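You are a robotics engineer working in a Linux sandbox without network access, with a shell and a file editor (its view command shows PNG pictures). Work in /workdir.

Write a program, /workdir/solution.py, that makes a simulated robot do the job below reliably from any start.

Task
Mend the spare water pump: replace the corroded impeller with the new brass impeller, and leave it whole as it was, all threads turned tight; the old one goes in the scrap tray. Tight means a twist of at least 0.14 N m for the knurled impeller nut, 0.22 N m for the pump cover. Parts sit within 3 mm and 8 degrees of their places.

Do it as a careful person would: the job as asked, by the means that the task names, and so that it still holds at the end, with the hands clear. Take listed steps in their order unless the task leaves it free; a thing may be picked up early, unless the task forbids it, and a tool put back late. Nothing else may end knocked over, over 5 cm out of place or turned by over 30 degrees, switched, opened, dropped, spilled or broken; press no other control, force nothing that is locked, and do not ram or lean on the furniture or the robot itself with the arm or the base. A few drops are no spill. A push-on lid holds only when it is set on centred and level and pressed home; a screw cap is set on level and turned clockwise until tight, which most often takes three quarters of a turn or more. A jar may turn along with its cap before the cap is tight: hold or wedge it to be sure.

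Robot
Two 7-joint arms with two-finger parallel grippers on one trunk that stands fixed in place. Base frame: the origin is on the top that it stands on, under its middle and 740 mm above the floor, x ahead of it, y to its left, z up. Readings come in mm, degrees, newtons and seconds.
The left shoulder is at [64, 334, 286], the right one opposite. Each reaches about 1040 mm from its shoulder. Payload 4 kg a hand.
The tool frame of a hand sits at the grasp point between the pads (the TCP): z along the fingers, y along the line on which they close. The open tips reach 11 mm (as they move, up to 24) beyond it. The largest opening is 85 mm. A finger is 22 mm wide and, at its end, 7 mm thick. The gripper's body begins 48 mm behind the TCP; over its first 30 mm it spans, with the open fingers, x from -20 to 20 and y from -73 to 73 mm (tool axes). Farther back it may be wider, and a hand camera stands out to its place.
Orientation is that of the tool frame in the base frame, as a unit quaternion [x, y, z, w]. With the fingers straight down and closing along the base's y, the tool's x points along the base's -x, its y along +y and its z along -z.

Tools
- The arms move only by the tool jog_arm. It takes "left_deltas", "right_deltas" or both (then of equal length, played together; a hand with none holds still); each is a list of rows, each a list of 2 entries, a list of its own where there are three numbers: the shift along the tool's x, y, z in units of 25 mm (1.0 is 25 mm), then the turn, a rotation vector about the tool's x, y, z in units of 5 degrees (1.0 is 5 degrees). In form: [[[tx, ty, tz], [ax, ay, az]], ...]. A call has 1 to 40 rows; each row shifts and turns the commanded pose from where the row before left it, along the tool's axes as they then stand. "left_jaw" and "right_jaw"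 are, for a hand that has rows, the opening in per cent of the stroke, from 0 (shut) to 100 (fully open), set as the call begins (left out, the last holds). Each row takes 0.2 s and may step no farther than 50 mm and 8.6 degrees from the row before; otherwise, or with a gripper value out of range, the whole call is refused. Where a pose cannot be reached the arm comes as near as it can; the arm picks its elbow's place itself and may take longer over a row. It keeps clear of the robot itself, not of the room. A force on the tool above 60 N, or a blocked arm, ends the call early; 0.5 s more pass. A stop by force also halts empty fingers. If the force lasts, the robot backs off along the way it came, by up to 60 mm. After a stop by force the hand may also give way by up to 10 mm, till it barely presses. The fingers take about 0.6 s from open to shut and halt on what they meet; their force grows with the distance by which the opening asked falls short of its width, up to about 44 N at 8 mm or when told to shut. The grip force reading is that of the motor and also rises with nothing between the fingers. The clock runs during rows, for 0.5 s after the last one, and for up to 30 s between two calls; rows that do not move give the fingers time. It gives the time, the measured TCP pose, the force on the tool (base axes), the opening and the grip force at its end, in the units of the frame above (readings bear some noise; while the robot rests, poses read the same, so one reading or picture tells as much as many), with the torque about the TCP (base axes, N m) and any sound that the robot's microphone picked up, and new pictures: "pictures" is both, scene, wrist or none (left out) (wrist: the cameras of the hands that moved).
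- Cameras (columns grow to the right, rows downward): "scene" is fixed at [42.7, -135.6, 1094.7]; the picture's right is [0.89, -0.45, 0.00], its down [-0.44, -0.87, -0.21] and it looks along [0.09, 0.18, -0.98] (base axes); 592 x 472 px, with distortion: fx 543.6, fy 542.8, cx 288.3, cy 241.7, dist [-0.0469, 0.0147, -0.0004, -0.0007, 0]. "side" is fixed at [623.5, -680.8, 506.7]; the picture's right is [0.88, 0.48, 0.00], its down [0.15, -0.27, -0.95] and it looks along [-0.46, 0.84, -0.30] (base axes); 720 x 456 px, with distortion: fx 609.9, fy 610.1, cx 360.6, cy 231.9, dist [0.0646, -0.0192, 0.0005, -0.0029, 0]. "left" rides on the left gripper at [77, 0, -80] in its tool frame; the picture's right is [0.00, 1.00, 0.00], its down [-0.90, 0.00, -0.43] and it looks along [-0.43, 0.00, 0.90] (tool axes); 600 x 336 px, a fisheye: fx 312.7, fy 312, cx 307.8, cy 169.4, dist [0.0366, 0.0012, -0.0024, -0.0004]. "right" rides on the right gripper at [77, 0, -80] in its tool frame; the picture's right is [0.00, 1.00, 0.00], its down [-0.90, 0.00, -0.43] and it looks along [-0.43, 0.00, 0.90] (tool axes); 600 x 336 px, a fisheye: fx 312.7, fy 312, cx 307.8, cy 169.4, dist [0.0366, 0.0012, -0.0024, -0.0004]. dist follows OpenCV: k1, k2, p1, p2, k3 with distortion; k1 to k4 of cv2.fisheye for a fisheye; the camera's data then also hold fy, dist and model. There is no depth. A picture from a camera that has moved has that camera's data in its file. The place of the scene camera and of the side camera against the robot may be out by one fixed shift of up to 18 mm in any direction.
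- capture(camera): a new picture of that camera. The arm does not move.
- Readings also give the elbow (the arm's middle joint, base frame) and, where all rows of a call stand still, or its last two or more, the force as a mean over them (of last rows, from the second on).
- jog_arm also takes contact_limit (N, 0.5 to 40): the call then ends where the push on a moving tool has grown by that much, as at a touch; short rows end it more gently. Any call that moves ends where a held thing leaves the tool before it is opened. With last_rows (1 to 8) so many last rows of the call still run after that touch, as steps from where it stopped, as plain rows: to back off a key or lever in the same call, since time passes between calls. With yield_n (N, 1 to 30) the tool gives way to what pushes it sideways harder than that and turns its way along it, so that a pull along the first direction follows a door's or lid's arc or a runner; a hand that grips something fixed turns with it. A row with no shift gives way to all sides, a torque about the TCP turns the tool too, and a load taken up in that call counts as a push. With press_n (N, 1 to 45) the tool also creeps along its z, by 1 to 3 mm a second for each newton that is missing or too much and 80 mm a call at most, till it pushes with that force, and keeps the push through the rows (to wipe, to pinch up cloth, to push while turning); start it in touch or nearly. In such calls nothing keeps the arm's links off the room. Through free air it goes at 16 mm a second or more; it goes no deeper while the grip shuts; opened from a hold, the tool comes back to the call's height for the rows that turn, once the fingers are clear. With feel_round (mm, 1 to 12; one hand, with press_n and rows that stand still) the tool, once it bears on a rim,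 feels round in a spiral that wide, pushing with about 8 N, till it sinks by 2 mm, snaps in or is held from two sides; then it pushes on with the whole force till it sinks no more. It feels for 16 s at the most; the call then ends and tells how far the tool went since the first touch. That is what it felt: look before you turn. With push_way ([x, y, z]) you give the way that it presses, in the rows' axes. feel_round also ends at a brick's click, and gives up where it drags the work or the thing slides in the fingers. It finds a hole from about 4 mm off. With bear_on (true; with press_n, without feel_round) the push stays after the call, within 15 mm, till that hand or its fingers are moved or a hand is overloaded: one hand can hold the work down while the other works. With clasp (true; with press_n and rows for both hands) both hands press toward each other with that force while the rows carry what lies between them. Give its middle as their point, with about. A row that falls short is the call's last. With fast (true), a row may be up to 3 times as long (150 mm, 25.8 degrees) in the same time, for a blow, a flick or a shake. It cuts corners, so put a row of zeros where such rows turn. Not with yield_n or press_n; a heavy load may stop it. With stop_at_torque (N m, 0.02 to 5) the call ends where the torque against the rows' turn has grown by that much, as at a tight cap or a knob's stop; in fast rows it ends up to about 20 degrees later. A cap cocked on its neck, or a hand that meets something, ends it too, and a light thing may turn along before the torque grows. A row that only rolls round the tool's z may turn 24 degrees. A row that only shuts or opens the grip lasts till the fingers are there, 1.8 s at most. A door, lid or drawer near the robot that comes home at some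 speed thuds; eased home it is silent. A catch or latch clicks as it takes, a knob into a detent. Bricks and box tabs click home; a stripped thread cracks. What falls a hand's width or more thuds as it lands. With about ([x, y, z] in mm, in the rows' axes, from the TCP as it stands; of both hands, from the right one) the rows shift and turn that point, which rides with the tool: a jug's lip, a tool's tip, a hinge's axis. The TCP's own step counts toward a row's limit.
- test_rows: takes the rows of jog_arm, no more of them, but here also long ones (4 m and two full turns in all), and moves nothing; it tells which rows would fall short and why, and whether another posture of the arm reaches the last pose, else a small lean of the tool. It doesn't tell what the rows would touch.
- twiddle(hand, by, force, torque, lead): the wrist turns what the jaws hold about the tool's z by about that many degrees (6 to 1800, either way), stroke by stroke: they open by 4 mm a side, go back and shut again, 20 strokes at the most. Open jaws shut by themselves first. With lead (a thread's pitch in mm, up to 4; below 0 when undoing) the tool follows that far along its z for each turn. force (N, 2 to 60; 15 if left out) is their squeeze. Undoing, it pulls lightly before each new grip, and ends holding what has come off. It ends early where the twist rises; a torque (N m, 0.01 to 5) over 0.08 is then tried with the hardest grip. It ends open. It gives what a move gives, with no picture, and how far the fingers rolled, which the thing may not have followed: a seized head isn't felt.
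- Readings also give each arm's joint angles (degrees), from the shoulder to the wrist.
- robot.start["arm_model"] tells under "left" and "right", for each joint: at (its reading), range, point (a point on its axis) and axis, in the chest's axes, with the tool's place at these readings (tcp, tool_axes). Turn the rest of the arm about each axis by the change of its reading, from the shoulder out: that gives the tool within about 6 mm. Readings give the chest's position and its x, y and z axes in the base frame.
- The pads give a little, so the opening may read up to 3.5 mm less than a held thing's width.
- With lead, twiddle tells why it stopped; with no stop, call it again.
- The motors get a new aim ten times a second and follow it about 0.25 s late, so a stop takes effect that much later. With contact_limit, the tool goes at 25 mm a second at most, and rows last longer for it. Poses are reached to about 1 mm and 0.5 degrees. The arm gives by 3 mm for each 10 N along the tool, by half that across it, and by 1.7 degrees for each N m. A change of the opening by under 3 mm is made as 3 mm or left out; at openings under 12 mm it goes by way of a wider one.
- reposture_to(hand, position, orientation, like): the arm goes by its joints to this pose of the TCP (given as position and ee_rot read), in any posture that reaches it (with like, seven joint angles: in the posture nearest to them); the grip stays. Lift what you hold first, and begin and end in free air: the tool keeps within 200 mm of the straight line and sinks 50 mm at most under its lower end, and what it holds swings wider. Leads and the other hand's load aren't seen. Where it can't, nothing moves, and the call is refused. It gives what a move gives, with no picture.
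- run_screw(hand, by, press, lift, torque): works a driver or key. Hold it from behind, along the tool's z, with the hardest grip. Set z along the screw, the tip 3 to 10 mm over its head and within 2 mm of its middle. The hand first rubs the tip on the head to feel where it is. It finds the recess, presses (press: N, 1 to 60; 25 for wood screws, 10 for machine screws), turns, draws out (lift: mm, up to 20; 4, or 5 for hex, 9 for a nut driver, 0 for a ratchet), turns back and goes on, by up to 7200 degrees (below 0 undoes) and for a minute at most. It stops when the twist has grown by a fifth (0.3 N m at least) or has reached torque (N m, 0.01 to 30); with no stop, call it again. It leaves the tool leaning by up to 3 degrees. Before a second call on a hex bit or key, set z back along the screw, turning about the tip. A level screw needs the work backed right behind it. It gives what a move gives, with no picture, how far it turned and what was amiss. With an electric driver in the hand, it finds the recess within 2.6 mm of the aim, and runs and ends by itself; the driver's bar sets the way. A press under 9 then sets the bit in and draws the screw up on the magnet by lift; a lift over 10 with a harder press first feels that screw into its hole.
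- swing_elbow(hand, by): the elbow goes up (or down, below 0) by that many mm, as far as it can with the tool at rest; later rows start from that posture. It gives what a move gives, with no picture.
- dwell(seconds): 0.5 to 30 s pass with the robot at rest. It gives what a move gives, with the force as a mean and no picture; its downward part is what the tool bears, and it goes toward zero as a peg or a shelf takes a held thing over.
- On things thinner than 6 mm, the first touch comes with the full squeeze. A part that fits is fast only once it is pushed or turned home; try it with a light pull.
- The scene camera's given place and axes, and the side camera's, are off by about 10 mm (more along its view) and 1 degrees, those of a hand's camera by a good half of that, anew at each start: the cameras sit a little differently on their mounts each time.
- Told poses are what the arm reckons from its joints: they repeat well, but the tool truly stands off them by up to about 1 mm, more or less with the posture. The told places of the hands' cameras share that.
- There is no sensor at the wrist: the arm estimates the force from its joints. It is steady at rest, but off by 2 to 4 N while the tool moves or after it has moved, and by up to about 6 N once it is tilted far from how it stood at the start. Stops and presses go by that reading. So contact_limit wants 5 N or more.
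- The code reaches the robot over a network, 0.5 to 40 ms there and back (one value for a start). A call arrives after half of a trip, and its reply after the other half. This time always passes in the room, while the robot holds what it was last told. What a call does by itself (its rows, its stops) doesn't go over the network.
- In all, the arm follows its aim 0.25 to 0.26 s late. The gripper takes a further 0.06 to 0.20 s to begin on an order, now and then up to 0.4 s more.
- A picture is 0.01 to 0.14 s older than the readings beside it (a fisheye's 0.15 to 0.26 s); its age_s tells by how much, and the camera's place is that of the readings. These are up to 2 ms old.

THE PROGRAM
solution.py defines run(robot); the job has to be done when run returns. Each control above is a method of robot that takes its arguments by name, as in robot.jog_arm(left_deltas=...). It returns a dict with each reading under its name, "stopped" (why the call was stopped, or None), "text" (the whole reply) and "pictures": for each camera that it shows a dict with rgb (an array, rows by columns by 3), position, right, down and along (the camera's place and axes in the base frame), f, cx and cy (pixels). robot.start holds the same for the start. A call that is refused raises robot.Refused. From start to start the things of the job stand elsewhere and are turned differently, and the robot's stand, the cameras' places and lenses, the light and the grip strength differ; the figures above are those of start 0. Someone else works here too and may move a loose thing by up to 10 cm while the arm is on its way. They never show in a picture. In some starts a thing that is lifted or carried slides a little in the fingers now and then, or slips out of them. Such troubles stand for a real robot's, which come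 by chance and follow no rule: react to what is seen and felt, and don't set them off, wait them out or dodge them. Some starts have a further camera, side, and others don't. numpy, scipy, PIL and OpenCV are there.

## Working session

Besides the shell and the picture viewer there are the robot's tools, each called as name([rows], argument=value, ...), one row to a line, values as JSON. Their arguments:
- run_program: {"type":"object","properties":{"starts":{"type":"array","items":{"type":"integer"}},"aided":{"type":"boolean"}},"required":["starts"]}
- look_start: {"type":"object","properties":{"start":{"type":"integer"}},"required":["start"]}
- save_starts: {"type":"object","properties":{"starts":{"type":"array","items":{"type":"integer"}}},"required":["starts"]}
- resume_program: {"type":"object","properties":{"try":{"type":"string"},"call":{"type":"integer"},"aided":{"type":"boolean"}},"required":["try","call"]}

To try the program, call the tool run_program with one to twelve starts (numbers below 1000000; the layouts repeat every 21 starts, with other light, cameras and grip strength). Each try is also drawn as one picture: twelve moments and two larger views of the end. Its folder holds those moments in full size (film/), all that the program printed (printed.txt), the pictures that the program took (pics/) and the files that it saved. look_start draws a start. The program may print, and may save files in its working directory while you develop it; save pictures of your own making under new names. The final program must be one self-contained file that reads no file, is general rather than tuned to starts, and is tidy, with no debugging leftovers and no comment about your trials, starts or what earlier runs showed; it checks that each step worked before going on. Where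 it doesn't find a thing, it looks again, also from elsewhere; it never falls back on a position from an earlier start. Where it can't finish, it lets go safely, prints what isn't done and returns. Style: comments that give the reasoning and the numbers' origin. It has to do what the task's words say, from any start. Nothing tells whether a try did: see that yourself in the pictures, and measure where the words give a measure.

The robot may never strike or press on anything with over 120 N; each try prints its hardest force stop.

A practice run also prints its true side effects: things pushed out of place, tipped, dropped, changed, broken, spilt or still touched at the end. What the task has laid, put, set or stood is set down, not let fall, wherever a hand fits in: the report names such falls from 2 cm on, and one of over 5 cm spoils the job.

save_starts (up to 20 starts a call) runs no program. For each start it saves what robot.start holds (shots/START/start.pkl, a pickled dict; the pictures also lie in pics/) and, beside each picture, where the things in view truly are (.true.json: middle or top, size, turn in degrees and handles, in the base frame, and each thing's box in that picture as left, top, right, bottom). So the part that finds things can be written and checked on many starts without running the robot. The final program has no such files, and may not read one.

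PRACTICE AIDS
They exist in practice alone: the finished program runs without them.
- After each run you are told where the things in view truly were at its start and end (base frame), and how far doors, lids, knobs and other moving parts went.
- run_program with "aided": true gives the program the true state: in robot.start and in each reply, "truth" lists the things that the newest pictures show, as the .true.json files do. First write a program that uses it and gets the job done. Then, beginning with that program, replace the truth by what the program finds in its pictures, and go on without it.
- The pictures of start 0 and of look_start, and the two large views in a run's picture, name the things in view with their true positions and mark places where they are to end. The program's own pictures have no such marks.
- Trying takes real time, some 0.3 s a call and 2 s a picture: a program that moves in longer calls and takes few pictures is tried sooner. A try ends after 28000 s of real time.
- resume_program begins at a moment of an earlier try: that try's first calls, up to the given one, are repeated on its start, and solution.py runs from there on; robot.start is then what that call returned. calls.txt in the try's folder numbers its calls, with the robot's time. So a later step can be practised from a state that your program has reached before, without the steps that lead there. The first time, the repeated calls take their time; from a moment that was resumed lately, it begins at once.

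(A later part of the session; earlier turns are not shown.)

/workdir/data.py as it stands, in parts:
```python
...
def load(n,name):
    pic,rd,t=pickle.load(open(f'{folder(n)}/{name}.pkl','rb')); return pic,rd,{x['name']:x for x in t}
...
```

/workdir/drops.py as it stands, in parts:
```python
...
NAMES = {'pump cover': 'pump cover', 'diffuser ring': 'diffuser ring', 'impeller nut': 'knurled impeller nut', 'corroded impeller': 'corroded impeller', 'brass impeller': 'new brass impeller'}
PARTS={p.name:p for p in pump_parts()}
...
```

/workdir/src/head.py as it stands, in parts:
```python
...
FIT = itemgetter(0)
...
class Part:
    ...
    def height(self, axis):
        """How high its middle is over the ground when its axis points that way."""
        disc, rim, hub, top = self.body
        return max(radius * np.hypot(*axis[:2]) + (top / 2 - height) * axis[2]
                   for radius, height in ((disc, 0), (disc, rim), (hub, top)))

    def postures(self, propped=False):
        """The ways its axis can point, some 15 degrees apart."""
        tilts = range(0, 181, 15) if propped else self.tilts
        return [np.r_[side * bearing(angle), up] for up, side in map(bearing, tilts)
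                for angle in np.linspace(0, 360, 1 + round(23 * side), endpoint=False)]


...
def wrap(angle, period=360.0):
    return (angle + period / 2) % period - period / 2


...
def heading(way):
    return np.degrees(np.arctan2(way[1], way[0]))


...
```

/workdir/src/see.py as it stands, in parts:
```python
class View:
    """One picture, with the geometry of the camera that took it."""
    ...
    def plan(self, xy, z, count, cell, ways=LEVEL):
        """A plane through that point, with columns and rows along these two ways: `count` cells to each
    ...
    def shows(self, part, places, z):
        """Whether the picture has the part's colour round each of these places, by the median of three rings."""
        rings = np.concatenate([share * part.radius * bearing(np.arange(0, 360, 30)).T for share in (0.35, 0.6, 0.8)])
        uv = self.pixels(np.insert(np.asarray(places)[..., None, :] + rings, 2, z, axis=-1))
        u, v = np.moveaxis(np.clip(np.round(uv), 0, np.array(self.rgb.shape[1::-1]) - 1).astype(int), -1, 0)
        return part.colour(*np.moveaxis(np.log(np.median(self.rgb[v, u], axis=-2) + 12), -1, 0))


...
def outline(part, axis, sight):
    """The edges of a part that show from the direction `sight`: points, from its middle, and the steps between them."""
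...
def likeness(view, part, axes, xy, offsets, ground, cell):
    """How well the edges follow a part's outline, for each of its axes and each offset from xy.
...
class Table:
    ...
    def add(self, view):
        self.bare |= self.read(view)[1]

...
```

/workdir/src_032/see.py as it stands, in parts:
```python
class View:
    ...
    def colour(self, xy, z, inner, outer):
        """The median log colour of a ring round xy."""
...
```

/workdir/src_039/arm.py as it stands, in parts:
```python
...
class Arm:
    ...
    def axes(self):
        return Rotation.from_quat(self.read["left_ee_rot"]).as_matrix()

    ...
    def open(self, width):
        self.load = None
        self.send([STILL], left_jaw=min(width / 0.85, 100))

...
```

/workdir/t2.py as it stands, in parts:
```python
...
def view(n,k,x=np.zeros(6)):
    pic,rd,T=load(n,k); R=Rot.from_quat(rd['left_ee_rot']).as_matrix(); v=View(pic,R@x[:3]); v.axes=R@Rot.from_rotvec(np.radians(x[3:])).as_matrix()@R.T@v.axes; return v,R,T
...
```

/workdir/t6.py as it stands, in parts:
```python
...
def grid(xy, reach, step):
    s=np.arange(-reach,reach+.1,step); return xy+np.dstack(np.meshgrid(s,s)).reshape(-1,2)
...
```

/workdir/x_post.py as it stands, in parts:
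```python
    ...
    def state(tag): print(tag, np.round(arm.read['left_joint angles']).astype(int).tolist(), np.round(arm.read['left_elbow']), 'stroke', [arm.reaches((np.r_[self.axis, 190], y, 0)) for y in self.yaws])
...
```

View /workdir/v/m.png

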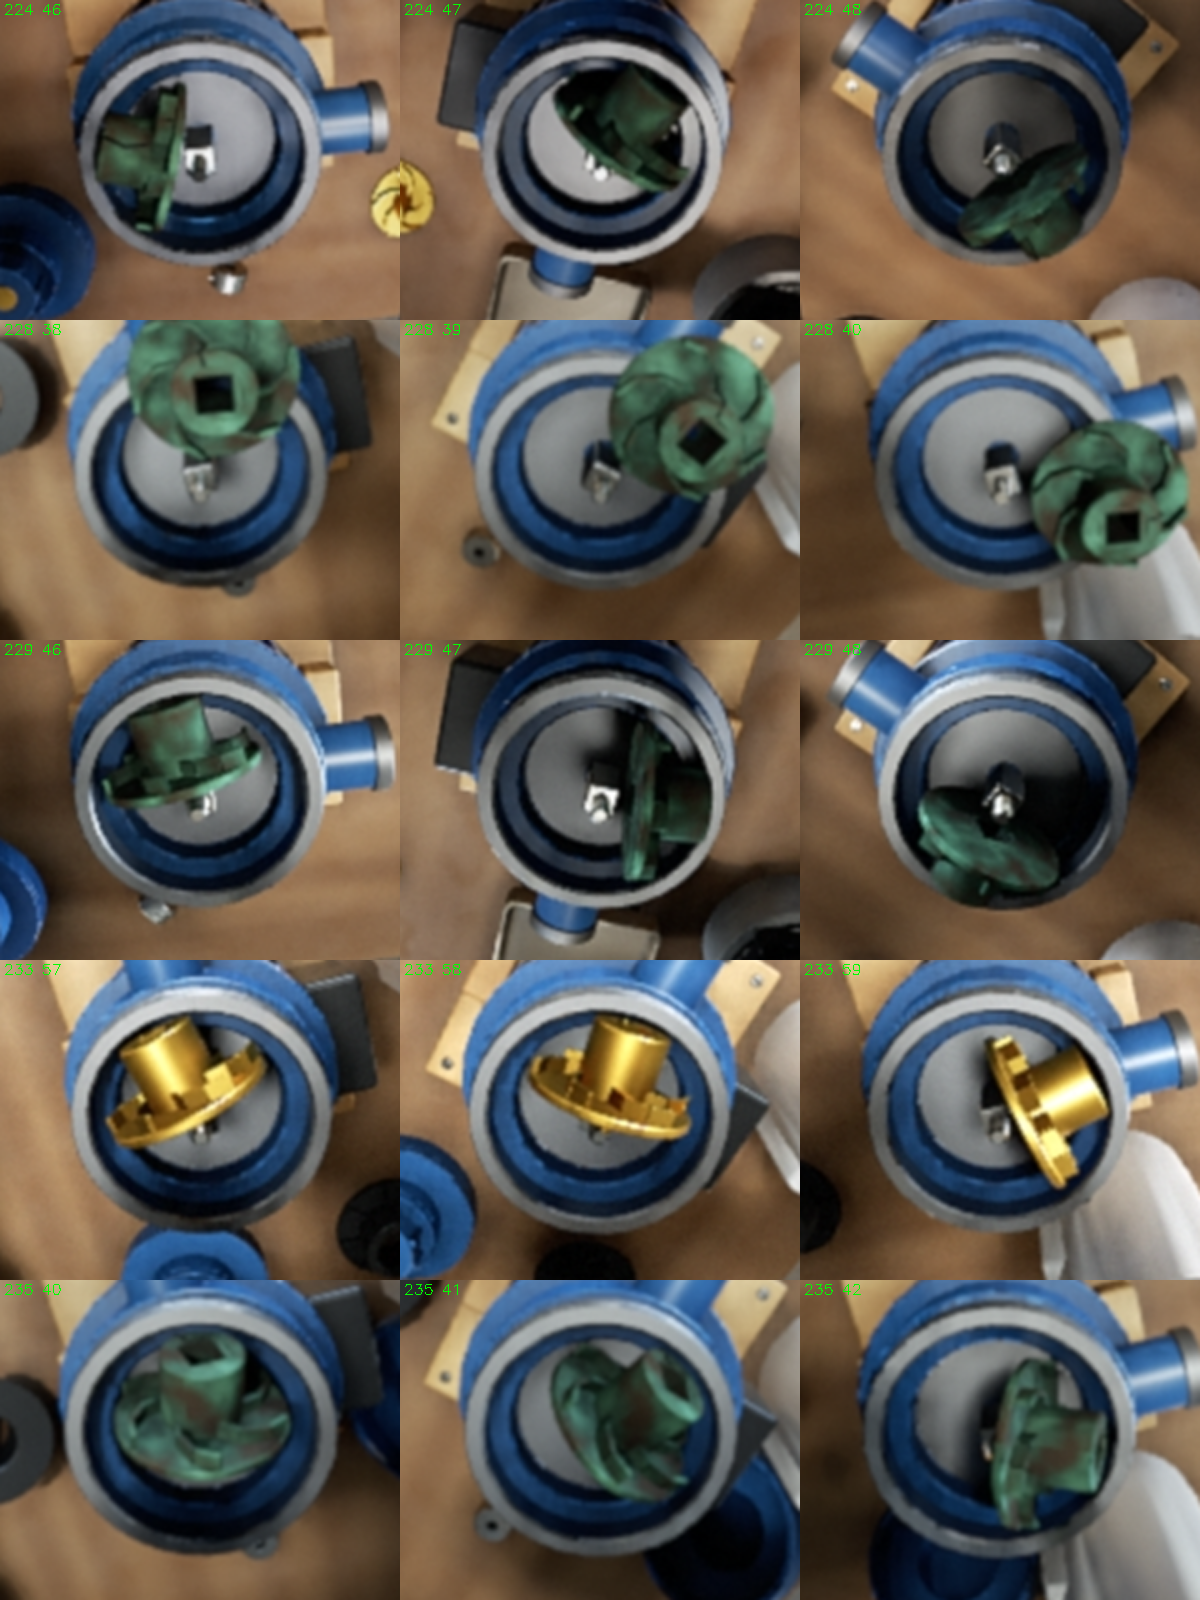

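```bash
cd /workdir && cat slips.py; python3 slips.py '03[028]_*' | cut -c1-200; python3 slips.py '029_*' | cut -c1-200;  python3 slips.py '040_*' | cut -c1-200; python3 slips.py '039_*' | cut -c1-200; python3 slips.py '035_*' | cut -c1-200
```

```text
import sys,re,glob
for d in sorted(glob.glob('/workdir/runs/'+sys.argv[1])):
    try: L=open(d+'/log.txt').read().split('\n')
    except Exception: continue
    for i,l in enumerate(L):
        if 'slipped' in l and 'slipped' not in L[i-1]:
            print('==',d.split('/')[-1],l.strip()[:90])
            j=max(k for k in range(i) if "'left_jaw': 0}" in L[k])
            mv=[x for x in L[j:i] if x.startswith('    t=')]
            for x in ([mv[0]]+mv[1:][-3:]): print('  ',re.sub(r' +',' ',re.sub(r"d=\[.*?\]|F=\[.*?\]|Tz=\S+|lean=0|\(left hand\).*measured one",'',x))[:150])
            for x in L[i:i+40]:
                if 'SEE' in x: print('   TRUE',x[x.index(' true'):][:120]); break
== 030_start0 !! pick Slip('the brass impeller slipped from the fingers')
    t=368.3 n=1 {'left_jaw': 0} p=[261.6 -32.1 35.5] yaw=42 w=22.4 g=43.4 
    t=369.4 n=3 {} p=[262.4 -32. 65.6] yaw=42 w=22.4 g=44.0 
    t=370.1 n=1 {} p=[260.8 -31.6 74.2] yaw=46 w=22.4 g=43.8 
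    t=371.2 n=5 {} p=[260.4 -31.5 182.8] yaw=46 w=0.0 g=31.5 stopped in row 4 
   TRUE  true (array([264., -38.,  12.]), 70.0, 0, [0.0, 24.0])
== 030_start0 !! pick Slip('the pump cover slipped from the fingers')
    t=602.0 n=1 {'left_jaw': 0} p=[ -10.2 -179.1 48.3] yaw=-98 w=55.0 g=43.5 
    t=603.2 n=3 {} p=[ -9.6 -178.8 78.5] yaw=-98 w=55.0 g=43.6 
    t=603.9 n=1 {} p=[ -9.2 -177.7 107.9] yaw=-98 w=55.0 g=43.9 
    t=605.5 n=4 {} p=[ -9.8 -178.5 239.6] yaw=-98 w=29.4 g=3.2 stopped in row 4 heard: thud
   TRUE  true (array([  20., -183.,   32.]), -147.0, 126, [-23.0, 88.0])
== 030_start15 !! pick Slip('the impeller nut slipped from the fingers')
    t=394.8 n=1 {'left_jaw': 0} p=[ 271. -200.6 27.1] yaw=-52 w=20.4 g=32.3 
    t=395.9 n=3 {} p=[ 271.4 -199.9 57. ] yaw=-52 w=20.4 g=31.6 
    t=396.6 n=1 {} p=[ 271.4 -197.8 63.4] yaw=-52 w=20.4 g=31.7 
    t=398.0 n=5 {} p=[ 271.7 -198.6 213.3] yaw=-52 w=0.0 g=25.6 stopped in row 5 heard: thud
   TRUE  true (array([ 274., -197.,    7.]), -120.0, 0, [0.0, 14.0])
== 030_start4 !! pick Slip('the impeller nut slipped from the fingers')
    t=561.4 n=1 {'left_jaw': 0} p=[-69. -90. 27.4] yaw=-105 w=20.3 g=42.1 
    t=563.2 n=1 {} p=[-69. -88.7 64.6] yaw=-105 w=20.3 g=42.4 
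    t=564.7 n=5 {} p=[-68.6 -88.1 240.9] yaw=-105 w=20.3 g=42.9 
    t=567.5 n=22 {} p=[ -20.3 -148.7 241. ] yaw=68 w=0.0 g=30.6 stopped in row 13 heard: thud
   TRUE  true (array([ -29., -142.,   21.]), 3.0, 0, [14.0, 28.0])
== 030_start6 !! pick Slip('the pump cover slipped from the fingers')
    t=772.5 n=1 {'left_jaw': 0} p=[-151.5 -232.3 48.9] yaw=-60 w=56.0 g=43.6 
    t=774.4 n=1 {} p=[-152.2 -230.1 107. ] yaw=-60 w=56.0 g=43.4 
    t=775.7 n=4 {} p=[-152.9 -229.6 240.3] yaw=-60 w=56.0 g=44.1 
    t=777.6 n=14 {} p=[ -75.9 -216.9 240. ] yaw=45 w=0.0 g=34.7 stopped in row 7 heard: thud
   TRUE  true (array([-781., -835., -711.]), 180.0, 0, [-740.0, -682.0])
== 032_start12 !! pick Slip('the impeller nut slipped from the fingers')
    t=350.9 n=1 {'left_jaw': 0} p=[ 291. -129.5 26.5] yaw=-8 w=20.4 g=29.5 
    t=352.4 n=8 {} p=[ 290.9 -129.4 175.6] yaw=-8 w=0.0 g=24.6 stopped in row 5 
   TRUE  true (array([ 259., -166.,    7.]), 23.0, 180, [0.0, 14.0])
== 032_start15 !! lay Slip('the corroded impeller slipped from the fingers')
    t=286.9 n=1 {'left_jaw': 0} p=[ 150.3 -130. 163.5] yaw=-67 w=22.0 g=31.6 
    t=289.4 n=10 {'contact_limit': 7} p=[ 150.7 -129.6 209.3] yaw=-67 w=22.0 g=32.2 
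    t=290.6 n=11 {} p=[ 149.9 -129.6 221.5] yaw=-22 w=0.0 g=26.0 stopped in row 3 
   TRUE  true (array([ 150., -130.,  140.]), 90.0, 0, [128.0, 152.0])
== 032_start15 !! lay Slip('the corroded impeller slipped from the fingers')
    t=307.9 n=1 {'left_jaw': 0} p=[ 150.5 -129.5 163.6] yaw=-67 w=22.4 g=32.0 
    t=310.4 n=10 {'contact_limit': 7} p=[ 150.9 -129.4 209.6] yaw=-67 w=22.4 g=32.0 
    t=312.5 n=11 {} p=[132.9 57.6 211.9] yaw=-22 w=0.0 g=25.7 stopped in row 8 heard: thud
   TRUE  true (array([149., -27.,  12.]), -105.0, 180, [0.0, 24.0])
== 032_start17 !! lay Slip('the diffuser ring slipped from the fingers')
    t=124.4 n=1 {'left_jaw': 0} p=[ 149.6 -129.4 175.2] yaw=-90 w=40.0 g=30.1 
    t=126.3 n=7 {'contact_limit': 7} p=[ 149.4 -130.2 209.8] yaw=-90 w=40.0 g=30.2 
    t=131.3 n=18 {} p=[ 169.7 -289.5 93.6] yaw=45 w=0.0 g=18.4 stopped in row 18 
   TRUE  true (array([ 206., -284.,   15.]), -147.0, 0, [0.0, 30.0])
== 032_start17 !! pick Slip('the impeller nut slipped from the fingers')
    t=335.5 n=1 {'left_jaw': 0} p=[ 269.9 -210.4 26.3] yaw=-52 w=20.3 g=29.8 
    t=336.8 n=9 {} p=[ 269.4 -210.8 186.6] yaw=-52 w=0.0 g=24.3 stopped in row 5 
   TRUE  true (array([ 232., -193.,    7.]), 85.0, 180, [0.0, 14.0])
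== 032_start4 !! pick Slip('the pump cover slipped from the fingers')
    t=695.9 n=1 {'left_jaw': 0} p=[-138.1 -148.8 48. ] yaw=30 w=55.8 g=42.9 
    t=697.6 n=9 {} p=[-109.4 -158.3 234.6] yaw=30 w=0.0 g=34.9 stopped in row 6 heard: thud
   TRUE  true (array([-132., -159.,   29.]), 46.0, 0, [0.0, 58.0])
== 032_start4 !! pick Slip('the pump cover slipped from the fingers')
    t=715.1 n=1 {'left_jaw': 0} p=[-132.6 -159.4 48.4] yaw=30 w=55.8 g=42.6 
    t=716.5 n=9 {} p=[-131. -157.2 191.9] yaw=30 w=0.0 g=34.4 stopped in row 5 
   TRUE  true (array([-111., -186.,   29.]), 47.0, 0, [0.0, 58.0])
== 032_start6 !! lay Slip('the impeller nut slipped from the fingers')
    t=321.0 n=1 {'left_jaw': 0} p=[ 18.9 -200.6 183.3] yaw=-15 w=20.3 g=44.3 
    t=324.0 n=4 {'contact_limit': 7} p=[ 19.1 -200.5 191.2] yaw=75 w=20.3 g=44.2 
    t=324.9 n=2 {'contact_limit': 7} p=[ 19.1 -200.3 199.9] yaw=75 w=20.3 g=44.1 
    t=326.5 n=8 {} p=[ 70. -78.9 184.1] yaw=75 w=0.0 g=31.5 stopped in row 5 heard: thud
   TRUE  true (array([  84., -171.,   21.]), 89.0, 0, [14.0, 28.0])
== 038_start201 !! lay_aside Slip('the pump cover slipped from the fingers')
    t=162.7 n=1 {'left_jaw': 0} p=[ 149.3 -130.2 193.4] yaw=-188 w=55.5 g=43.2 
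    t=167.5 n=4 {'contact_limit': 7} p=[ 148.4 -130.4 200.5] yaw=38 w=55.5 g=43.3 
    t=169.0 n=5 {'contact_limit': 7} p=[ 148.9 -130.6 223.5] yaw=38 w=55.5 g=42.9 
    t=172.0 n=19 {} p=[ 217.6 -208.5 235.5] yaw=-52 w=0.0 g=34.9 J=[74, 37, 1, 67, -1, 76, -20] E=620.1 stopped in row 10 heard: thud
== 038_start201 !! fish Slip('the pump cover slipped from the fingers')
    t=718.5 n=1 {'left_jaw': 0} p=[265.2 14.7 51.6] yaw=-83 w=23.6 g=43.9 
    t=720.1 n=5 {'contact_limit': 7} p=[263. 15.5 63.8] yaw=-83 w=22.8 g=0.1 
== 038_start209 !! seat Slip('the pump cover slipped from the fingers')
    t=700.5 n=1 {'left_jaw': 0} p=[-136.7 -150.7 49.1] yaw=30 w=55.5 g=41.5 
    t=702.3 n=16 {} p=[-138.1 -150. 178.5] yaw=30 w=0.0 g=33.0 J=[96, 38, -30, 82, 20, 66, -158] E=618.0 stopped in row 7 
== 029_start0 !! take_out Slip('the corroded impeller slipped from the fingers')
    t=327.2 n=1 {'left_jaw': 0} p=[ 150.5 -130.1 163.4] yaw=-66 w=22.4 g=44.0 
    t=329.0 n=13 {'contact_limit': 7} p=[ 150.1 -130.2 177.9] yaw=-66 w=5.8 g=43.8 stopped in row 5 
   TRUE  true (array([ 150., -130.,  140.]), 91.0, 0, [128.0, 152.0])
== 029_start9 !! lay Slip('the corroded impeller slipped from the fingers')
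    t=377.3 n=1 {'left_jaw': 0} p=[ 19.6 -200.5 163.3] yaw=23 w=22.4 g=38.3 
    t=384.1 n=12 {} p=[ 208.8 -177.6 239.1] yaw=-67 w=22.4 g=38.8 
    t=385.6 n=5 {} p=[ 207.8 -178. 73.5] yaw=-67 w=22.4 g=38.1 
    t=386.0 n=15 {'contact_limit': 7} p=[ 207.7 -178.2 72.3] yaw=-67 w=0.0 g=27.6 stopped in row 1 
   TRUE  true (array([ 196., -184.,   16.]), -75.0, 0, [4.0, 28.0])
== 040_start224 !! fish Slip('the corroded impeller slipped from the fingers')
    t=883.5 n=1 {'left_jaw': 0} p=[ 158.8 -140.4 198.4] yaw=27 w=11.2 g=37.7 
    t=884.5 n=5 {'contact_limit': 7} p=[ 160.5 -139.7 200.3] yaw=27 w=8.0 g=37.9 stopped in row 2 (left hand): the force on the tool changed by as much a
== 040_start227 !! lay_aside Slip('the impeller nut slipped from the fingers')
    t=439.9 n=1 {'left_jaw': 0} p=[ 159. -143.8 165.3] yaw=-58 w=20.4 g=31.4 
    t=441.4 n=5 {'contact_limit': 7} p=[ 158.7 -143.9 184.9] yaw=-58 w=20.4 g=31.9 
    t=442.7 n=4 {} p=[ 149.9 -129.6 214.2] yaw=-58 w=20.4 g=31.6 
    t=445.3 n=13 {} p=[ 270.8 -170. 109.7] yaw=-58 w=0.0 g=24.6 J=[66, 42, -1, 82, 1, 56, -10] E=597.0 stopped in row 11 heard: thud
== 040_start228 !! take_out Slip('the pump cover slipped from the fingers')
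    t=147.6 n=1 {'left_jaw': 0} p=[ 19.7 -199.9 193.3] yaw=-15 w=56.1 g=23.3 
    t=149.2 n=4 {} p=[ 19.1 -200.1 193.1] yaw=75 w=56.1 g=23.5 
    t=150.6 n=4 {'contact_limit': 7} p=[ 18.9 -200.5 200.9] yaw=75 w=56.1 g=23.8 
    t=152.1 n=5 {'contact_limit': 7} p=[ 19.2 -201. 217.7] yaw=75 w=40.1 g=23.7 stopped in row 5 
== 040_start229 !! lay_aside Slip('the corroded impeller slipped from the fingers')
    t=868.1 n=1 {'left_jaw': 0} p=[ 136.2 -130.5 188. ] yaw=49 w=8.1 g=26.1 
    t=933.1 n=1 {'contact_limit': 7} p=[299.3 130.1 61.5] yaw=-86 w=8.1 g=26.1 stopped in row 1 (left hand): the force on the tool changed by as much as 
    t=934.0 n=2 {} p=[299.1 129.6 90.8] yaw=-86 w=8.1 g=26.0 
    t=935.5 n=68 {} p=[287. 108.1 125.4] yaw=4 w=0.0 g=21.4 J=[29, 19, -18, 125, 9, 37, 13] E=683.9 stopped in row 5 
== 040_start230 !! refit Slip('the brass impeller slipped from the fingers')
    t=1168.9 n=1 {'left_jaw': 0} p=[ 208.2 -305.1 35.8] yaw=67 w=22.0 g=41.0 
    t=1173.7 n=20 {} p=[ 18.9 -199.9 221.7] yaw=67 w=0.0 g=33.3 J=[112, 36, 31, 76, -18, 73, -147] E=626.0 stopped in row 20 
== 039_start216 !! scrap Slip('the corroded impeller slipped from the fingers')
    t=453.4 n=1 {'left_jaw': 0} p=[ 20. -200.2 163.8] yaw=22 w=21.8 g=21.2 
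    t=455.9 n=10 {'contact_limit': 7} p=[ 20.4 -200.5 210.2] yaw=22 w=21.8 g=22.1 J=[93, 35, -2, 76, 2, 69, -118] E=631.9 
    t=457.7 n=9 {} p=[ 149.8 -183.1 221.6] yaw=22 w=0.0 g=18.0 J=[79, 33, -2, 78, 1, 70, -103] E=639.9 stopped in row 7 heard: thud
== 039_start218 !! take_out Slip('the impeller nut slipped from the fingers')
    t=302.7 n=1 {'left_jaw': 0} p=[ 149.4 -129.7 183.9] yaw=-188 w=20.4 g=27.2 
    t=306.3 n=10 {} p=[ 150.1 -129.2 184.1] yaw=38 w=20.4 g=27.6 J=[118, 42, 67, 94, -40, 72, -80] E=597.0 
    t=307.6 n=4 {'contact_limit': 7} p=[ 149.5 -129.1 191.9] yaw=38 w=20.4 g=27.8 
    t=308.6 n=2 {'contact_limit': 7} p=[ 149.7 -128.8 200.5] yaw=38 w=10.8 g=2.9 
== 039_start218 !! scrap Slip('the corroded impeller slipped from the fingers')
    t=438.9 n=1 {'left_jaw': 0} p=[114.6 -32.4 34.5] yaw=111 lean=20 w=50.8 g=27.8 
    t=440.5 n=19 {} p=[103.8 -8.2 113.9] yaw=38 w=4.3 g=2.8 J=[148, 48, 95, 142, -80, 52, -111] E=563.0 stopped in row 4 
== 035_start101 !! seat Slip('the pump cover slipped from the fingers')
    t=617.2 n=1 {'left_jaw': 0} p=[ -10.8 -148.7 49.9] yaw=-52 w=55.2 g=35.0 
    t=619.0 n=16 {} p=[ -10.6 -147.8 157.6] yaw=-52 w=0.0 g=25.3 stopped in row 6 
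== 035_start102 !! seat Slip('the brass impeller slipped from the fingers')
    t=441.1 n=1 {'left_jaw': 0} p=[ 248.5 -329.4 35.5] yaw=53 w=22.4 g=24.7 
    t=442.6 n=22 {} p=[ 246.4 -324.3 124.9] yaw=51 w=0.0 g=20.2 stopped in row 5 
== 035_start108 !! seat Slip('the brass impeller slipped from the fingers')
    t=414.1 n=1 {'left_jaw': 0} p=[ 167.2 -278.8 36.7] yaw=27 w=22.1 g=34.9 
    t=415.2 n=4 {} p=[ 167.8 -278.7 109.9] yaw=27 w=0.0 g=28.0 stopped in row 4 
== 035_start111 !! seat Slip('the brass impeller slipped from the fingers')
    t=893.0 n=1 {'left_jaw': 0} p=[-120.1 -271.4 35.6] yaw=-24 w=21.9 g=30.7 
    t=894.3 n=16 {} p=[-119.6 -271.4 119.9] yaw=-15 w=0.0 g=24.7 stopped in row 4 
```

```bash
cd /workdir && export OMP_NUM_THREADS=1 OPENBLAS_NUM_THREADS=1; nproc; cat > t22.py <<'E'
# collects all search_head view triples -> heads.pkl
from drops import *
import os
out=[]
for d in sorted(glob.glob('/workdir/runs/03[5-9]_*')+glob.glob('/workdir/runs/04*_*')):
    run=os.path.basename(d); cur=[]
    for f in sorted(glob.glob(d+'/look*.pkl')):
        p,m,pose,t,st,*state=pickle.load(open(f,'rb'))
        if st and st[-1].startswith('search_head') and state:
            cur.append((f,p,m,state[0],{x['name']:x for x in t or []}))
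            if len(cur)==3:
                name=st[-1].partition(':')[2]; s=cur[-1][3]
                t=next((c[4][NAMES[name]] for c in cur if NAMES[name] in c[4]),None)
                out.append((run,cur[0][0][-7:-4],name,[(c[1],c[2],c[3]['shift']) for c in cur],s['axis'],t)); cur=[]
                print(run,out[-1][1],name,t and (np.round(np.array(t['centre'])-[*s['axis'],0]),t['tilt']))
pickle.dump(out,open('/tmp/heads.pkl','wb'))
E
python3 t22.py
```

```text
1
035_start100 036 pump cover (array([ 783.,  -67., -707.]), 126)
035_start100 045 pump cover (array([ 783.,  -67., -707.]), 126)
035_start100 054 pump cover (array([ 783.,  -67., -707.]), 126)
035_start100 064 pump cover (array([ 783.,  -67., -707.]), 126)
035_start100 074 pump cover (array([ 783.,  -67., -707.]), 126)
035_start100 083 pump cover (array([ 783.,  -67., -707.]), 126)
035_start100 092 pump cover (array([ 783.,  -67., -707.]), 126)
035_start100 103 pump cover (array([ 783.,  -67., -707.]), 126)
035_start100 111 pump cover (array([ 783.,  -67., -707.]), 126)
035_start100 119 pump cover (array([ 783.,  -67., -707.]), 126)
035_start100 128 pump cover (array([ 783.,  -67., -707.]), 126)
035_start100 137 pump cover (array([ 783.,  -67., -707.]), 126)
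035_start100 146 pump cover (array([ 783.,  -67., -707.]), 126)
035_start100 155 pump cover (array([ 783.,  -67., -707.]), 126)
035_start100 166 pump cover (array([ 783.,  -67., -707.]), 126)
035_start100 175 pump cover (array([ 783.,  -67., -707.]), 126)
035_start107 026 corroded impeller (array([  0.,   1., 140.]), 0)
035_start107 046 pump cover (array([ 294.,  740., -707.]), 126)
035_start107 057 pump cover (array([ 294.,  740., -707.]), 126)
035_start107 068 pump cover (array([ 294.,  740., -707.]), 126)
035_start107 078 pump cover (array([ 294.,  740., -707.]), 126)
035_start107 087 pump cover (array([ 294.,  740., -707.]), 126)
035_start107 097 pump cover (array([ 294.,  740., -707.]), 126)
035_start107 106 pump cover (array([ 294.,  740., -707.]), 126)
035_start107 118 pump cover (array([ 294.,  740., -707.]), 126)
035_start107 127 pump cover (array([ 294.,  740., -707.]), 126)
035_start107 136 pump cover (array([ 294.,  740., -707.]), 126)
035_start108 033 brass impeller (array([152.,  41.,  26.]), 27)
035_start108 050 brass impeller (array([152.,  47.,  25.]), 24)
035_start108 061 brass impeller (array([152.,  47.,  25.]), 24)
035_start108 070 brass impeller (array([152.,  47.,  25.]), 24)
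035_start108 081 brass impeller (array([152.,  47.,  25.]), 24)
035_start108 092 brass impeller (array([152.,  47.,  25.]), 24)
035_start108 101 brass impeller (array([152.,  47.,  25.]), 24)
035_start109 024 impeller nut (array([-215.,  209.,    7.]), 180)
035_start109 045 impeller nut (array([-39., -89.,   7.]), 180)
035_start109 054 impeller nut (array([-39., -89.,   7.]), 180)
035_start109 064 impeller nut (array([-39., -89.,   7.]), 180)
035_start109 074 impeller nut (array([-39., -89.,   7.]), 180)
035_start109 084 impeller nut (array([-39., -89.,   7.]), 180)
035_start109 094 impeller nut (array([-39., -89.,   7.]), 180)
035_start109 104 impeller nut (array([-39., -89.,   7.]), 180)
035_start109 114 impeller nut (array([-39., -89.,   7.]), 180)
035_start109 123 impeller nut (array([-39., -89.,   7.]), 180)
035_start109 133 impeller nut (array([-39., -89.,   7.]), 180)
035_start110 020 diffuser ring (array([ -1.,  -1., 155.]), 0)
035_start110 051 diffuser ring (array([  -4., -112.,   15.]), 0)
035_start110 061 diffuser ring (array([  -4., -112.,   15.]), 0)
035_start110 071 diffuser ring (array([  -4., -112.,   15.]), 0)
035_start110 082 diffuser ring (array([  -4., -112.,   15.]), 0)
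035_start110 094 diffuser ring (array([  -4., -112.,   15.]), 0)
035_start110 104 diffuser ring (array([  -4., -112.,   15.]), 0)
035_start110 116 diffuser ring (array([  -4., -112.,   15.]), 0)
035_start110 127 diffuser ring (array([  -4., -112.,   15.]), 0)
035_start110 138 diffuser ring (array([  -4., -112.,   15.]), 0)
035_start110 148 diffuser ring (array([  -4., -112.,   15.]), 0)
035_start110 158 diffuser ring (array([  -4., -112.,   15.]), 0)
035_start111 019 diffuser ring (array([-35., 100.,  25.]), 121)
035_start111 030 diffuser ring (array([-35., 100.,  25.]), 121)
035_start111 040 diffuser ring (array([-35., 100.,  25.]), 121)
035_start111 055 corroded impeller (array([ 17.,   5., 162.]), 57)
035_start111 078 impeller nut (array([ 71., 123.,  10.]), 90)
035_start111 088 impeller nut (array([ 71., 123.,  10.]), 90)
035_start111 098 impeller nut (array([ 71., 123.,  10.]), 90)
035_start111 108 impeller nut (array([ 71., 123.,  10.]), 90)
035_start111 117 impeller nut (array([ 71., 123.,  10.]), 90)
035_start111 126 impeller nut (array([ 71., 123.,  10.]), 90)
035_start111 136 impeller nut (array([ 71., 123.,  10.]), 90)
035_start111 146 impeller nut (array([ 71., 123.,  10.]), 90)
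035_start111 155 impeller nut (array([ 71., 123.,  10.]), 90)
035_start111 165 impeller nut (array([ 71., 123.,  10.]), 90)
035_start111 175 impeller nut (array([ 71., 123.,  10.]), 90)
035_start111 184 impeller nut (array([ 71., 123.,  10.]), 90)
039_start214 037 brass impeller (array([279., 155.,  16.]), 129)
039_start214 047 brass impeller (array([279., 155.,  16.]), 129)
039_start214 057 brass impeller (array([279., 155.,  16.]), 129)
039_start214 066 brass impeller (array([279., 155.,  16.]), 129)
039_start214 077 brass impeller (array([279., 155.,  16.]), 129)
039_start214 087 brass impeller (array([279., 155.,  16.]), 129)
039_start214 098 brass impeller (array([279., 155.,  16.]), 129)
039_start216 052 corroded impeller (array([184.,  43.,  25.]), 23)
039_start216 064 corroded impeller (array([186.,  41.,  24.]), 22)
039_start216 076 corroded impeller (array([187.,  41.,  24.]), 22)
039_start216 088 corroded impeller (array([185.,  45.,  16.]), 0)
039_start216 103 brass impeller (array([115.,  39.,  25.]), 37)
039_start216 113 brass impeller (array([115.,  39.,  25.]), 37)
039_start216 126 brass impeller (array([115.,  39.,  25.]), 37)
039_start216 137 brass impeller (array([115.,  39.,  25.]), 37)
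039_start216 146 brass impeller (array([115.,  39.,  25.]), 37)
039_start216 157 brass impeller (array([115.,  39.,  25.]), 37)
039_start216 168 brass impeller (array([115.,  39.,  25.]), 37)
039_start216 177 brass impeller (array([115.,  39.,  25.]), 37)
039_start216 187 brass impeller (array([115.,  39.,  25.]), 37)
039_start216 195 brass impeller (array([115.,  39.,  25.]), 37)
039_start216 204 brass impeller (array([115.,  39.,  25.]), 37)
039_start216 214 brass impeller (array([115.,  39.,  25.]), 37)
039_start216 225 brass impeller (array([115.,  39.,  25.]), 37)
039_start216 237 brass impeller (array([115.,  39.,  25.]), 37)
039_start218 037 corroded impeller (array([-53., 104.,  16.]), 129)
039_start218 048 corroded impeller (array([-53., 104.,  16.]), 129)
039_start218 061 corroded impeller (array([-53., 104.,  16.]), 129)
039_start219 024 pump cover (array([  20.,  -75., -711.]), 0)
039_start220 047 pump cover (array([  -4., -122., -711.]), 0)
039_start220 059 pump cover (array([  -4., -122., -711.]), 0)
039_start220 069 pump cover (array([  -4., -122., -711.]), 0)
039_start220 079 pump cover (array([  -4., -122., -711.]), 0)
039_start220 089 pump cover (array([  -4., -122., -711.]), 0)
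039_start221 042 diffuser ring (array([ 603.,  989., -715.]), 120)
039_start221 054 diffuser ring (array([ 603.,  989., -715.]), 120)
039_start221 064 diffuser ring (array([ 603.,  989., -715.]), 120)
039_start221 076 diffuser ring (array([ 603.,  989., -715.]), 120)
039_start221 087 diffuser ring (array([ 603.,  989., -715.]), 120)
039_start221 097 diffuser ring (array([ 603.,  989., -715.]), 120)
039_start221 107 diffuser ring (array([ 603.,  989., -715.]), 120)
040_start224 029 impeller nut (array([-20.,  -9., 148.]), 105)
040_start224 046 corroded impeller (array([ -7., -21., 153.]), 85)
040_start224 059 corroded impeller (array([ -6., -21., 152.]), 90)
040_start224 072 corroded impeller (array([ -6., -21., 152.]), 90)
040_start224 085 corroded impeller (array([  5., -19., 152.]), 90)
040_start224 098 corroded impeller (array([  7., -18., 152.]), 90)
040_start225 027 pump cover (array([ 225.,  107., -711.]), 0)
040_start225 037 pump cover (array([ 225.,  107., -711.]), 0)
040_start226 023 pump cover (array([ 11., -45., 157.]), 52)
040_start226 033 diffuser ring (array([ -1.,   2., 155.]), 0)
040_start226 042 diffuser ring (array([  0.,   2., 155.]), 0)
040_start226 053 impeller nut (array([  0.,   1., 159.]), 0)
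040_start226 064 impeller nut (array([  0.,   1., 159.]), 0)
040_start227 029 impeller nut (array([ 10., -16., 146.]), 90)
040_start227 040 impeller nut None
040_start227 050 impeller nut None
040_start228 038 corroded impeller (array([ 34., -13., 164.]), 0)
040_start228 050 corroded impeller (array([ 36., -10., 164.]), 0)
040_start228 061 corroded impeller (array([ 34., -12., 164.]), 0)
040_start228 072 corroded impeller (array([ 32., -12., 164.]), 0)
040_start228 083 corroded impeller (array([ 30.,  -4., 164.]), 0)
040_start228 095 corroded impeller (array([ 27.,   1., 164.]), 0)
040_start228 105 corroded impeller (array([ 27.,   1., 164.]), 0)
040_start229 029 impeller nut (array([ 13., -19., 148.]), 115)
040_start229 046 corroded impeller (array([-22.,  -5., 152.]), 93)
040_start229 059 corroded impeller (array([-19.,  -3., 152.]), 90)
040_start229 072 corroded impeller (array([-19., -10., 152.]), 90)
040_start229 084 corroded impeller None
040_start230 025 pump cover (array([170., 431.,  29.]), 180)
040_start230 034 pump cover (array([170., 431.,  29.]), 180)
040_start230 044 diffuser ring (array([  3.,   6., 169.]), 30)
040_start230 054 diffuser ring (array([  3.,   7., 169.]), 34)
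040_start230 064 diffuser ring (array([ -2.,  11., 171.]), 47)
040_start230 080 corroded impeller (array([ 34.,  -9., 164.]), 0)
040_start230 091 corroded impeller (array([ 33.,  -8., 164.]), 0)
040_start230 102 corroded impeller (array([ 33.,   0., 164.]), 0)
040_start230 113 corroded impeller (array([ 26.,  23., 164.]), 0)
040_start231 027 pump cover (array([-511., -174., -708.]), 124)
040_start231 039 pump cover (array([-511., -174., -708.]), 124)
040_start231 049 pump cover (array([-511., -174., -708.]), 124)
040_start232 030 diffuser ring (array([-27., 313.,  25.]), 120)
040_start232 047 corroded impeller (array([-29.,  16., 164.]), 0)
040_start232 063 brass impeller (array([-15., -24., 164.]), 0)
040_start233 026 impeller nut (array([-20.,   2., 146.]), 90)
040_start233 042 corroded impeller (array([  5.,  29., 164.]), 0)
040_start233 057 brass impeller (array([ 20.,   4., 152.]), 93)
040_start233 067 brass impeller (array([ 20.,   4., 152.]), 93)
040_start233 077 brass impeller (array([ 20.,   2., 152.]), 90)
040_start233 087 brass impeller (array([ 20.,  -2., 152.]), 90)
040_start233 096 brass impeller (array([ 20.,  -2., 152.]), 90)
040_start234 026 impeller nut (array([ 17., -17., 153.]), 40)
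040_start234 036 impeller nut (array([ 11., -19., 149.]), 38)
040_start234 051 corroded impeller (array([-21., -19., 164.]), 0)
040_start234 062 corroded impeller (array([-21., -19., 164.]), 0)
040_start234 076 brass impeller (array([-26.,  17., 164.]), 0)
040_start235 040 corroded impeller (array([ 17.,  -5., 155.]), 71)
040_start235 052 corroded impeller (array([ 20.,  -7., 152.]), 90)
040_start235 065 corroded impeller (array([ 12., -17., 152.]), 90)
040_start235 076 corroded impeller (array([ 10., -17., 153.]), 90)
040_start235 088 corroded impeller (array([ 10., -17., 153.]), 90)
040_start235 099 corroded impeller (array([ 10., -17., 153.]), 90)
```

```bash
cd /workdir && export OMP_NUM_THREADS=1 OPENBLAS_NUM_THREADS=1; cat > t23.py <<'E'
from drops import *
import time
H=pickle.load(open('/tmp/heads.pkl','rb'))
def inhead(h): return h[5] and h[5]['centre'][2]>130 and np.hypot(*(np.array(h[5]['centre'][:2])-h[4]))>4
pos=[h for h in H if inhead(h)]
def full(views,part,xy,reach,grounds,axes,cell):
    steps=np.arange(-(reach//cell),reach//cell+1)*cell; grid=np.dstack(np.meshgrid(steps,steps)); off=grid.reshape(-1,2); off=off[np.hypot(*off.T)<=reach]
    best=[]
    for g in grounds:
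        f=np.mean([likeness(v,part,axes,xy,off,g,cell)-0.3*(1-v.shows(part,xy+off,g+part.radius*0.7)) for v in views],axis=0)
        a,o=np.unravel_index(f.argmax(),f.shape); best.append((float(f.max()),xy+off[o],axes[a],g))
    return best
if __name__=='__main__':
  seen=set()
  for h in pos:
    run,n,name,vs,ax,t=h
    key=(run,name,t['tilt']//20)
    if key in seen: continue
    seen.add(key)
    part=PARTS[name]; views=[View(*v) for v in vs]; t0=time.process_time()
    cell=part.radius/13
    b=full(views,part,ax,42,range(126,166,6),part.postures(True),max(cell,1.2))
    f,xy,a,g=max(b,key=FIT); c=np.r_[xy,g+part.height(a)]
    print(run,n,name[:8],'fit %.2f'%f,'err',np.round(c-t['centre']),'tilt',round(np.degrees(np.arccos(a[2]))),t['tilt'],'head',round(wrap(heading(a)-heading(xy-ax))),'%.0fs'%(time.process_time()-t0),flush=True)
E
timeout 560 python3 t23.py
```

```text
035_start111 055 corroded fit 0.74 err [-1.  1. -1.] tilt 60 57 head -3 9s
040_start224 029 impeller fit 0.57 err [-1. -1.  2.] tilt 75 105 head 77 21s
040_start224 046 corroded fit 0.51 err [ 9. 19. -9.] tilt 15 85 head 45 8s
040_start226 023 pump cov fit 0.36 err [-11.  23.   6.] tilt 120 52 head -64 4s
040_start227 029 impeller fit 0.56 err [ 1. -3.  4.] tilt 75 90 head -2 21s
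040_start228 038 corroded fit 0.53 err [-0. -1. -2.] tilt 0 0 head 22 9s
040_start229 029 impeller fit 0.66 err [ 0.  0. -4.] tilt 75 115 head 9 21s
040_start229 046 corroded fit 0.58 err [ 22.   5. -14.] tilt 0 93 head 0 9s
040_start230 044 diffuser fit 0.68 err [ -3.  -9. -23.] tilt 165 30 head -13 6s
040_start230 064 diffuser fit 0.76 err [-3. -1. -4.] tilt 45 47 head -11 6s
040_start230 080 corroded fit 0.57 err [-30.  13.   3.] tilt 60 0 head -28 9s
040_start232 047 corroded fit 0.57 err [-1. -0. -2.] tilt 0 0 head -152 8s
040_start232 063 brass im fit 0.72 err [-1. -2. -2.] tilt 0 0 head 122 9s
040_start233 026 impeller fit 0.66 err [-3. -1. -2.] tilt 75 90 head -5 20s
040_start233 042 corroded fit 0.59 err [-1.  1. -2.] tilt 0 0 head -82 9s
040_start233 057 brass im fit 0.57 err [-8. -2. -8.] tilt 180 93 head -9 9s
040_start234 026 impeller fit 0.44 err [-0. -2. -2.] tilt 45 40 head -142 19s
040_start234 036 impeller fit 0.57 err [ 1. -3. -6.] tilt 90 38 head -164 19s
040_start234 051 corroded fit 0.66 err [ 21.  19. -26.] tilt 0 0 head 0 9s
040_start234 076 brass im fit 0.76 err [-2.  1. -2.] tilt 0 0 head -147 8s
040_start235 040 corroded fit 0.62 err [ -7.  -5. -13.] tilt 150 71 head -45 7s
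040_start235 052 corroded fit 0.56 err [-18.  13.  13.] tilt 45 90 head -72 7s
```

```bash
cd /workdir && export OMP_NUM_THREADS=1 OPENBLAS_NUM_THREADS=1; cat > t24.py <<'E'
from t23 import *
def like2(view, part, axes, xy, offsets, ground, cell):
    sight = np.r_[xy, ground + part.top / 2] - view.place
    distance = np.linalg.norm(sight)
    sight, across = sight / distance, np.cross(sight, view.axes[:, 1])
    across /= np.linalg.norm(across)
    ways, count = np.array([across, np.cross(sight, across)]), int(1.6 * (np.abs(offsets).max() + part.radius) / cell)
    edges, onto, fits = view.edges(xy, ground + part.top / 2, count, cell, ways).astype("c8"), [1, 1j] @ ways, []
    col=view.plan(xy, ground + part.top / 2, count, cell, ways)[0]
    stain=part.colour(*cv2.split(cv2.GaussianBlur(col,(0,0),0.8))).astype('f4')
    stain=cv2.dilate(stain,np.ones((3,3)))
    sh=[]
    for axis in axes:
        points, steps = outline(part, axis, -sight)
        points[:, 2] += part.height(axis) - part.top / 2
        depth = 1 + np.add.outer(offsets @ sight[:2], points @ sight, dtype="f4") / distance
        at = np.add.outer(offsets @ onto[:2], points @ onto, dtype="c8") / (depth * cell) + (count + 0.5) * (1 + 1j)
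        ix=np.clip(at.imag.astype(int), 0, 2 * count), np.clip(at.real.astype(int), 0, 2 * count)
        found = edges[ix]
        way = steps @ onto - (points @ onto) * (steps @ sight) / distance + 1e-6
        fits.append(-(found @ (way.conj() ** 2 / np.abs(way))).real / np.abs(way).sum()); sh.append(stain[ix]@np.abs(way)/np.abs(way).sum())
    return np.array(fits),np.array(sh)
if __name__=='__main__':
  seen=set()
  for h in pos:
    run,n,name,vs,ax,t=h
    key=(run,name,t['tilt']//20)
    if key in seen: continue
    seen.add(key)
    part=PARTS[name]; views=[View(*v) for v in vs]; t0=time.process_time()
    cell=max(part.radius/13,1.2); reach=42; axes=part.postures(True)
    steps=np.arange(-(reach//cell),reach//cell+1)*cell; off=np.dstack(np.meshgrid(steps,steps)).reshape(-1,2); off=off[np.hypot(*off.T)<=reach]
    G=list(range(126,166,5)); R=np.array([[like2(v,part,axes,ax,off,g,cell) for v in views] for g in G]).mean(1)
    s=f"{run[4:]} {n} {name[:8]} {t['tilt']:3d}"
    for w in (0.5,1,2):
        f=R[:,0]-w*(1-R[:,1]); gi,a,o=np.unravel_index(f.argmax(),f.shape)
        c=np.r_[ax+off[o],G[gi]+part.height(axes[a])]
        s+=f" | {f.max():.2f} c{R[gi,1,a,o]:.2f} {np.round(c-t['centre']).astype(int)} {np.degrees(np.arccos(axes[a][2])):.0f}"
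    print(s,flush=True)
E
timeout 575 python3 t24.py
```

```text
start111 055 corroded  57 | 0.72 c0.97 [-1 -1 -2] 60 | 0.71 c0.97 [-1 -1 -2] 60 | 0.68 c0.97 [-1 -1 -2] 60
start224 029 impeller 105 | 0.51 c0.87 [-1 -1  0] 75 | 0.44 c0.87 [-1 -1  0] 75 | 0.33 c0.90 [-3 -1  0] 75
start224 046 corroded  85 | 0.34 c0.92 [-1  1 -1] 90 | 0.30 c0.92 [-1  1 -1] 90 | 0.22 c0.92 [-1  1 -1] 90
start226 023 pump cov  52 | 0.31 c0.92 [0 9 8] 0 | 0.30 c0.99 [-8 27  3] 0 | 0.28 c0.99 [-8 27  3] 0
start227 029 impeller  90 | 0.45 c0.63 [ 2 -2  2] 105 | 0.27 c0.69 [ 1 -2  2] 75 | 0.04 c0.77 [ 1 -3 -3] 75
start228 038 corroded   0 | 0.52 c0.99 [ 0 -1 -1] 0 | 0.52 c0.99 [ 0 -1 -1] 0 | 0.51 c0.99 [ 0 -1 -1] 0
start229 029 impeller 115 | 0.64 c0.89 [0 1 0] 105 | 0.59 c0.89 [0 1 0] 105 | 0.48 c0.89 [0 1 0] 105
start229 046 corroded  93 | 0.34 c0.94 [-2 -1  0] 90 | 0.31 c0.94 [-2 -1  0] 90 | 0.25 c0.94 [-2 -1  0] 90
start230 044 diffuser  30 | 0.66 c0.96 [ -3  -9 -23] 165 | 0.64 c0.96 [ -3  -9 -23] 165 | 0.62 c0.98 [-3  2 -3] 30
start230 064 diffuser  47 | 0.75 c1.00 [-3 -1 -5] 45 | 0.75 c1.00 [-3 -1 -5] 45 | 0.75 c1.00 [-3 -1 -5] 45
start230 080 corroded   0 | 0.52 c0.95 [ 0 -1 -1] 0 | 0.50 c0.95 [ 0 -1 -1] 0 | 0.45 c0.95 [ 0 -1 -1] 0
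start232 047 corroded   0 | 0.55 c0.97 [-1  0 -1] 0 | 0.54 c0.97 [-1  0 -1] 0 | 0.50 c0.97 [-1  0 -1] 0
start232 063 brass im   0 | 0.73 c1.00 [-1 -2 -1] 0 | 0.73 c1.00 [-1 -2 -1] 0 | 0.73 c1.00 [-1 -2 -1] 0
start233 026 impeller  90 | 0.44 c0.83 [-2 -1 -5] 15 | 0.36 c0.84 [-7 -1 -5] 15 | 0.20 c0.84 [-7 -1 -5] 15
start233 042 corroded   0 | 0.57 c0.97 [-1  1 -1] 0 | 0.56 c1.00 [-1  1 -6] 0 | 0.56 c1.00 [-1  1 -6] 0
start233 057 brass im  93 | 0.53 c0.95 [0 0 0] 90 | 0.51 c0.95 [0 0 0] 90 | 0.46 c0.95 [0 0 0] 90
start234 026 impeller  40 | 0.42 c0.42 [-19  17  -7] 165 | 0.37 c0.98 [ 1 -3  0] 30 | 0.36 c1.00 [-1 -3 -5] 105
start234 036 impeller  38 | 0.50 c0.94 [ 2 -3 -3] 15 | 0.47 c0.94 [ 2 -3 -3] 15 | 0.42 c0.95 [ 0 -1 -2] 90
start234 051 corroded   0 | 0.50 c0.99 [-3 -1 -6] 0 | 0.50 c0.99 [-3 -1 -6] 0 | 0.49 c0.99 [-3 -1 -6] 0
start234 076 brass im   0 | 0.74 c0.98 [-2  1 -1] 0 | 0.73 c0.98 [-2  1 -1] 0 | 0.72 c1.00 [ 0 -1 -1] 0
start235 040 corroded  71 | 0.56 c0.97 [-1  1 -1] 75 | 0.54 c0.97 [-1  1 -1] 75 | 0.51 c0.97 [-1  1 -1] 75
start235 052 corroded  90 | 0.35 c0.96 [0 1 0] 90 | 0.34 c0.96 [0 1 0] 90 | 0.30 c0.96 [0 1 0] 90
```

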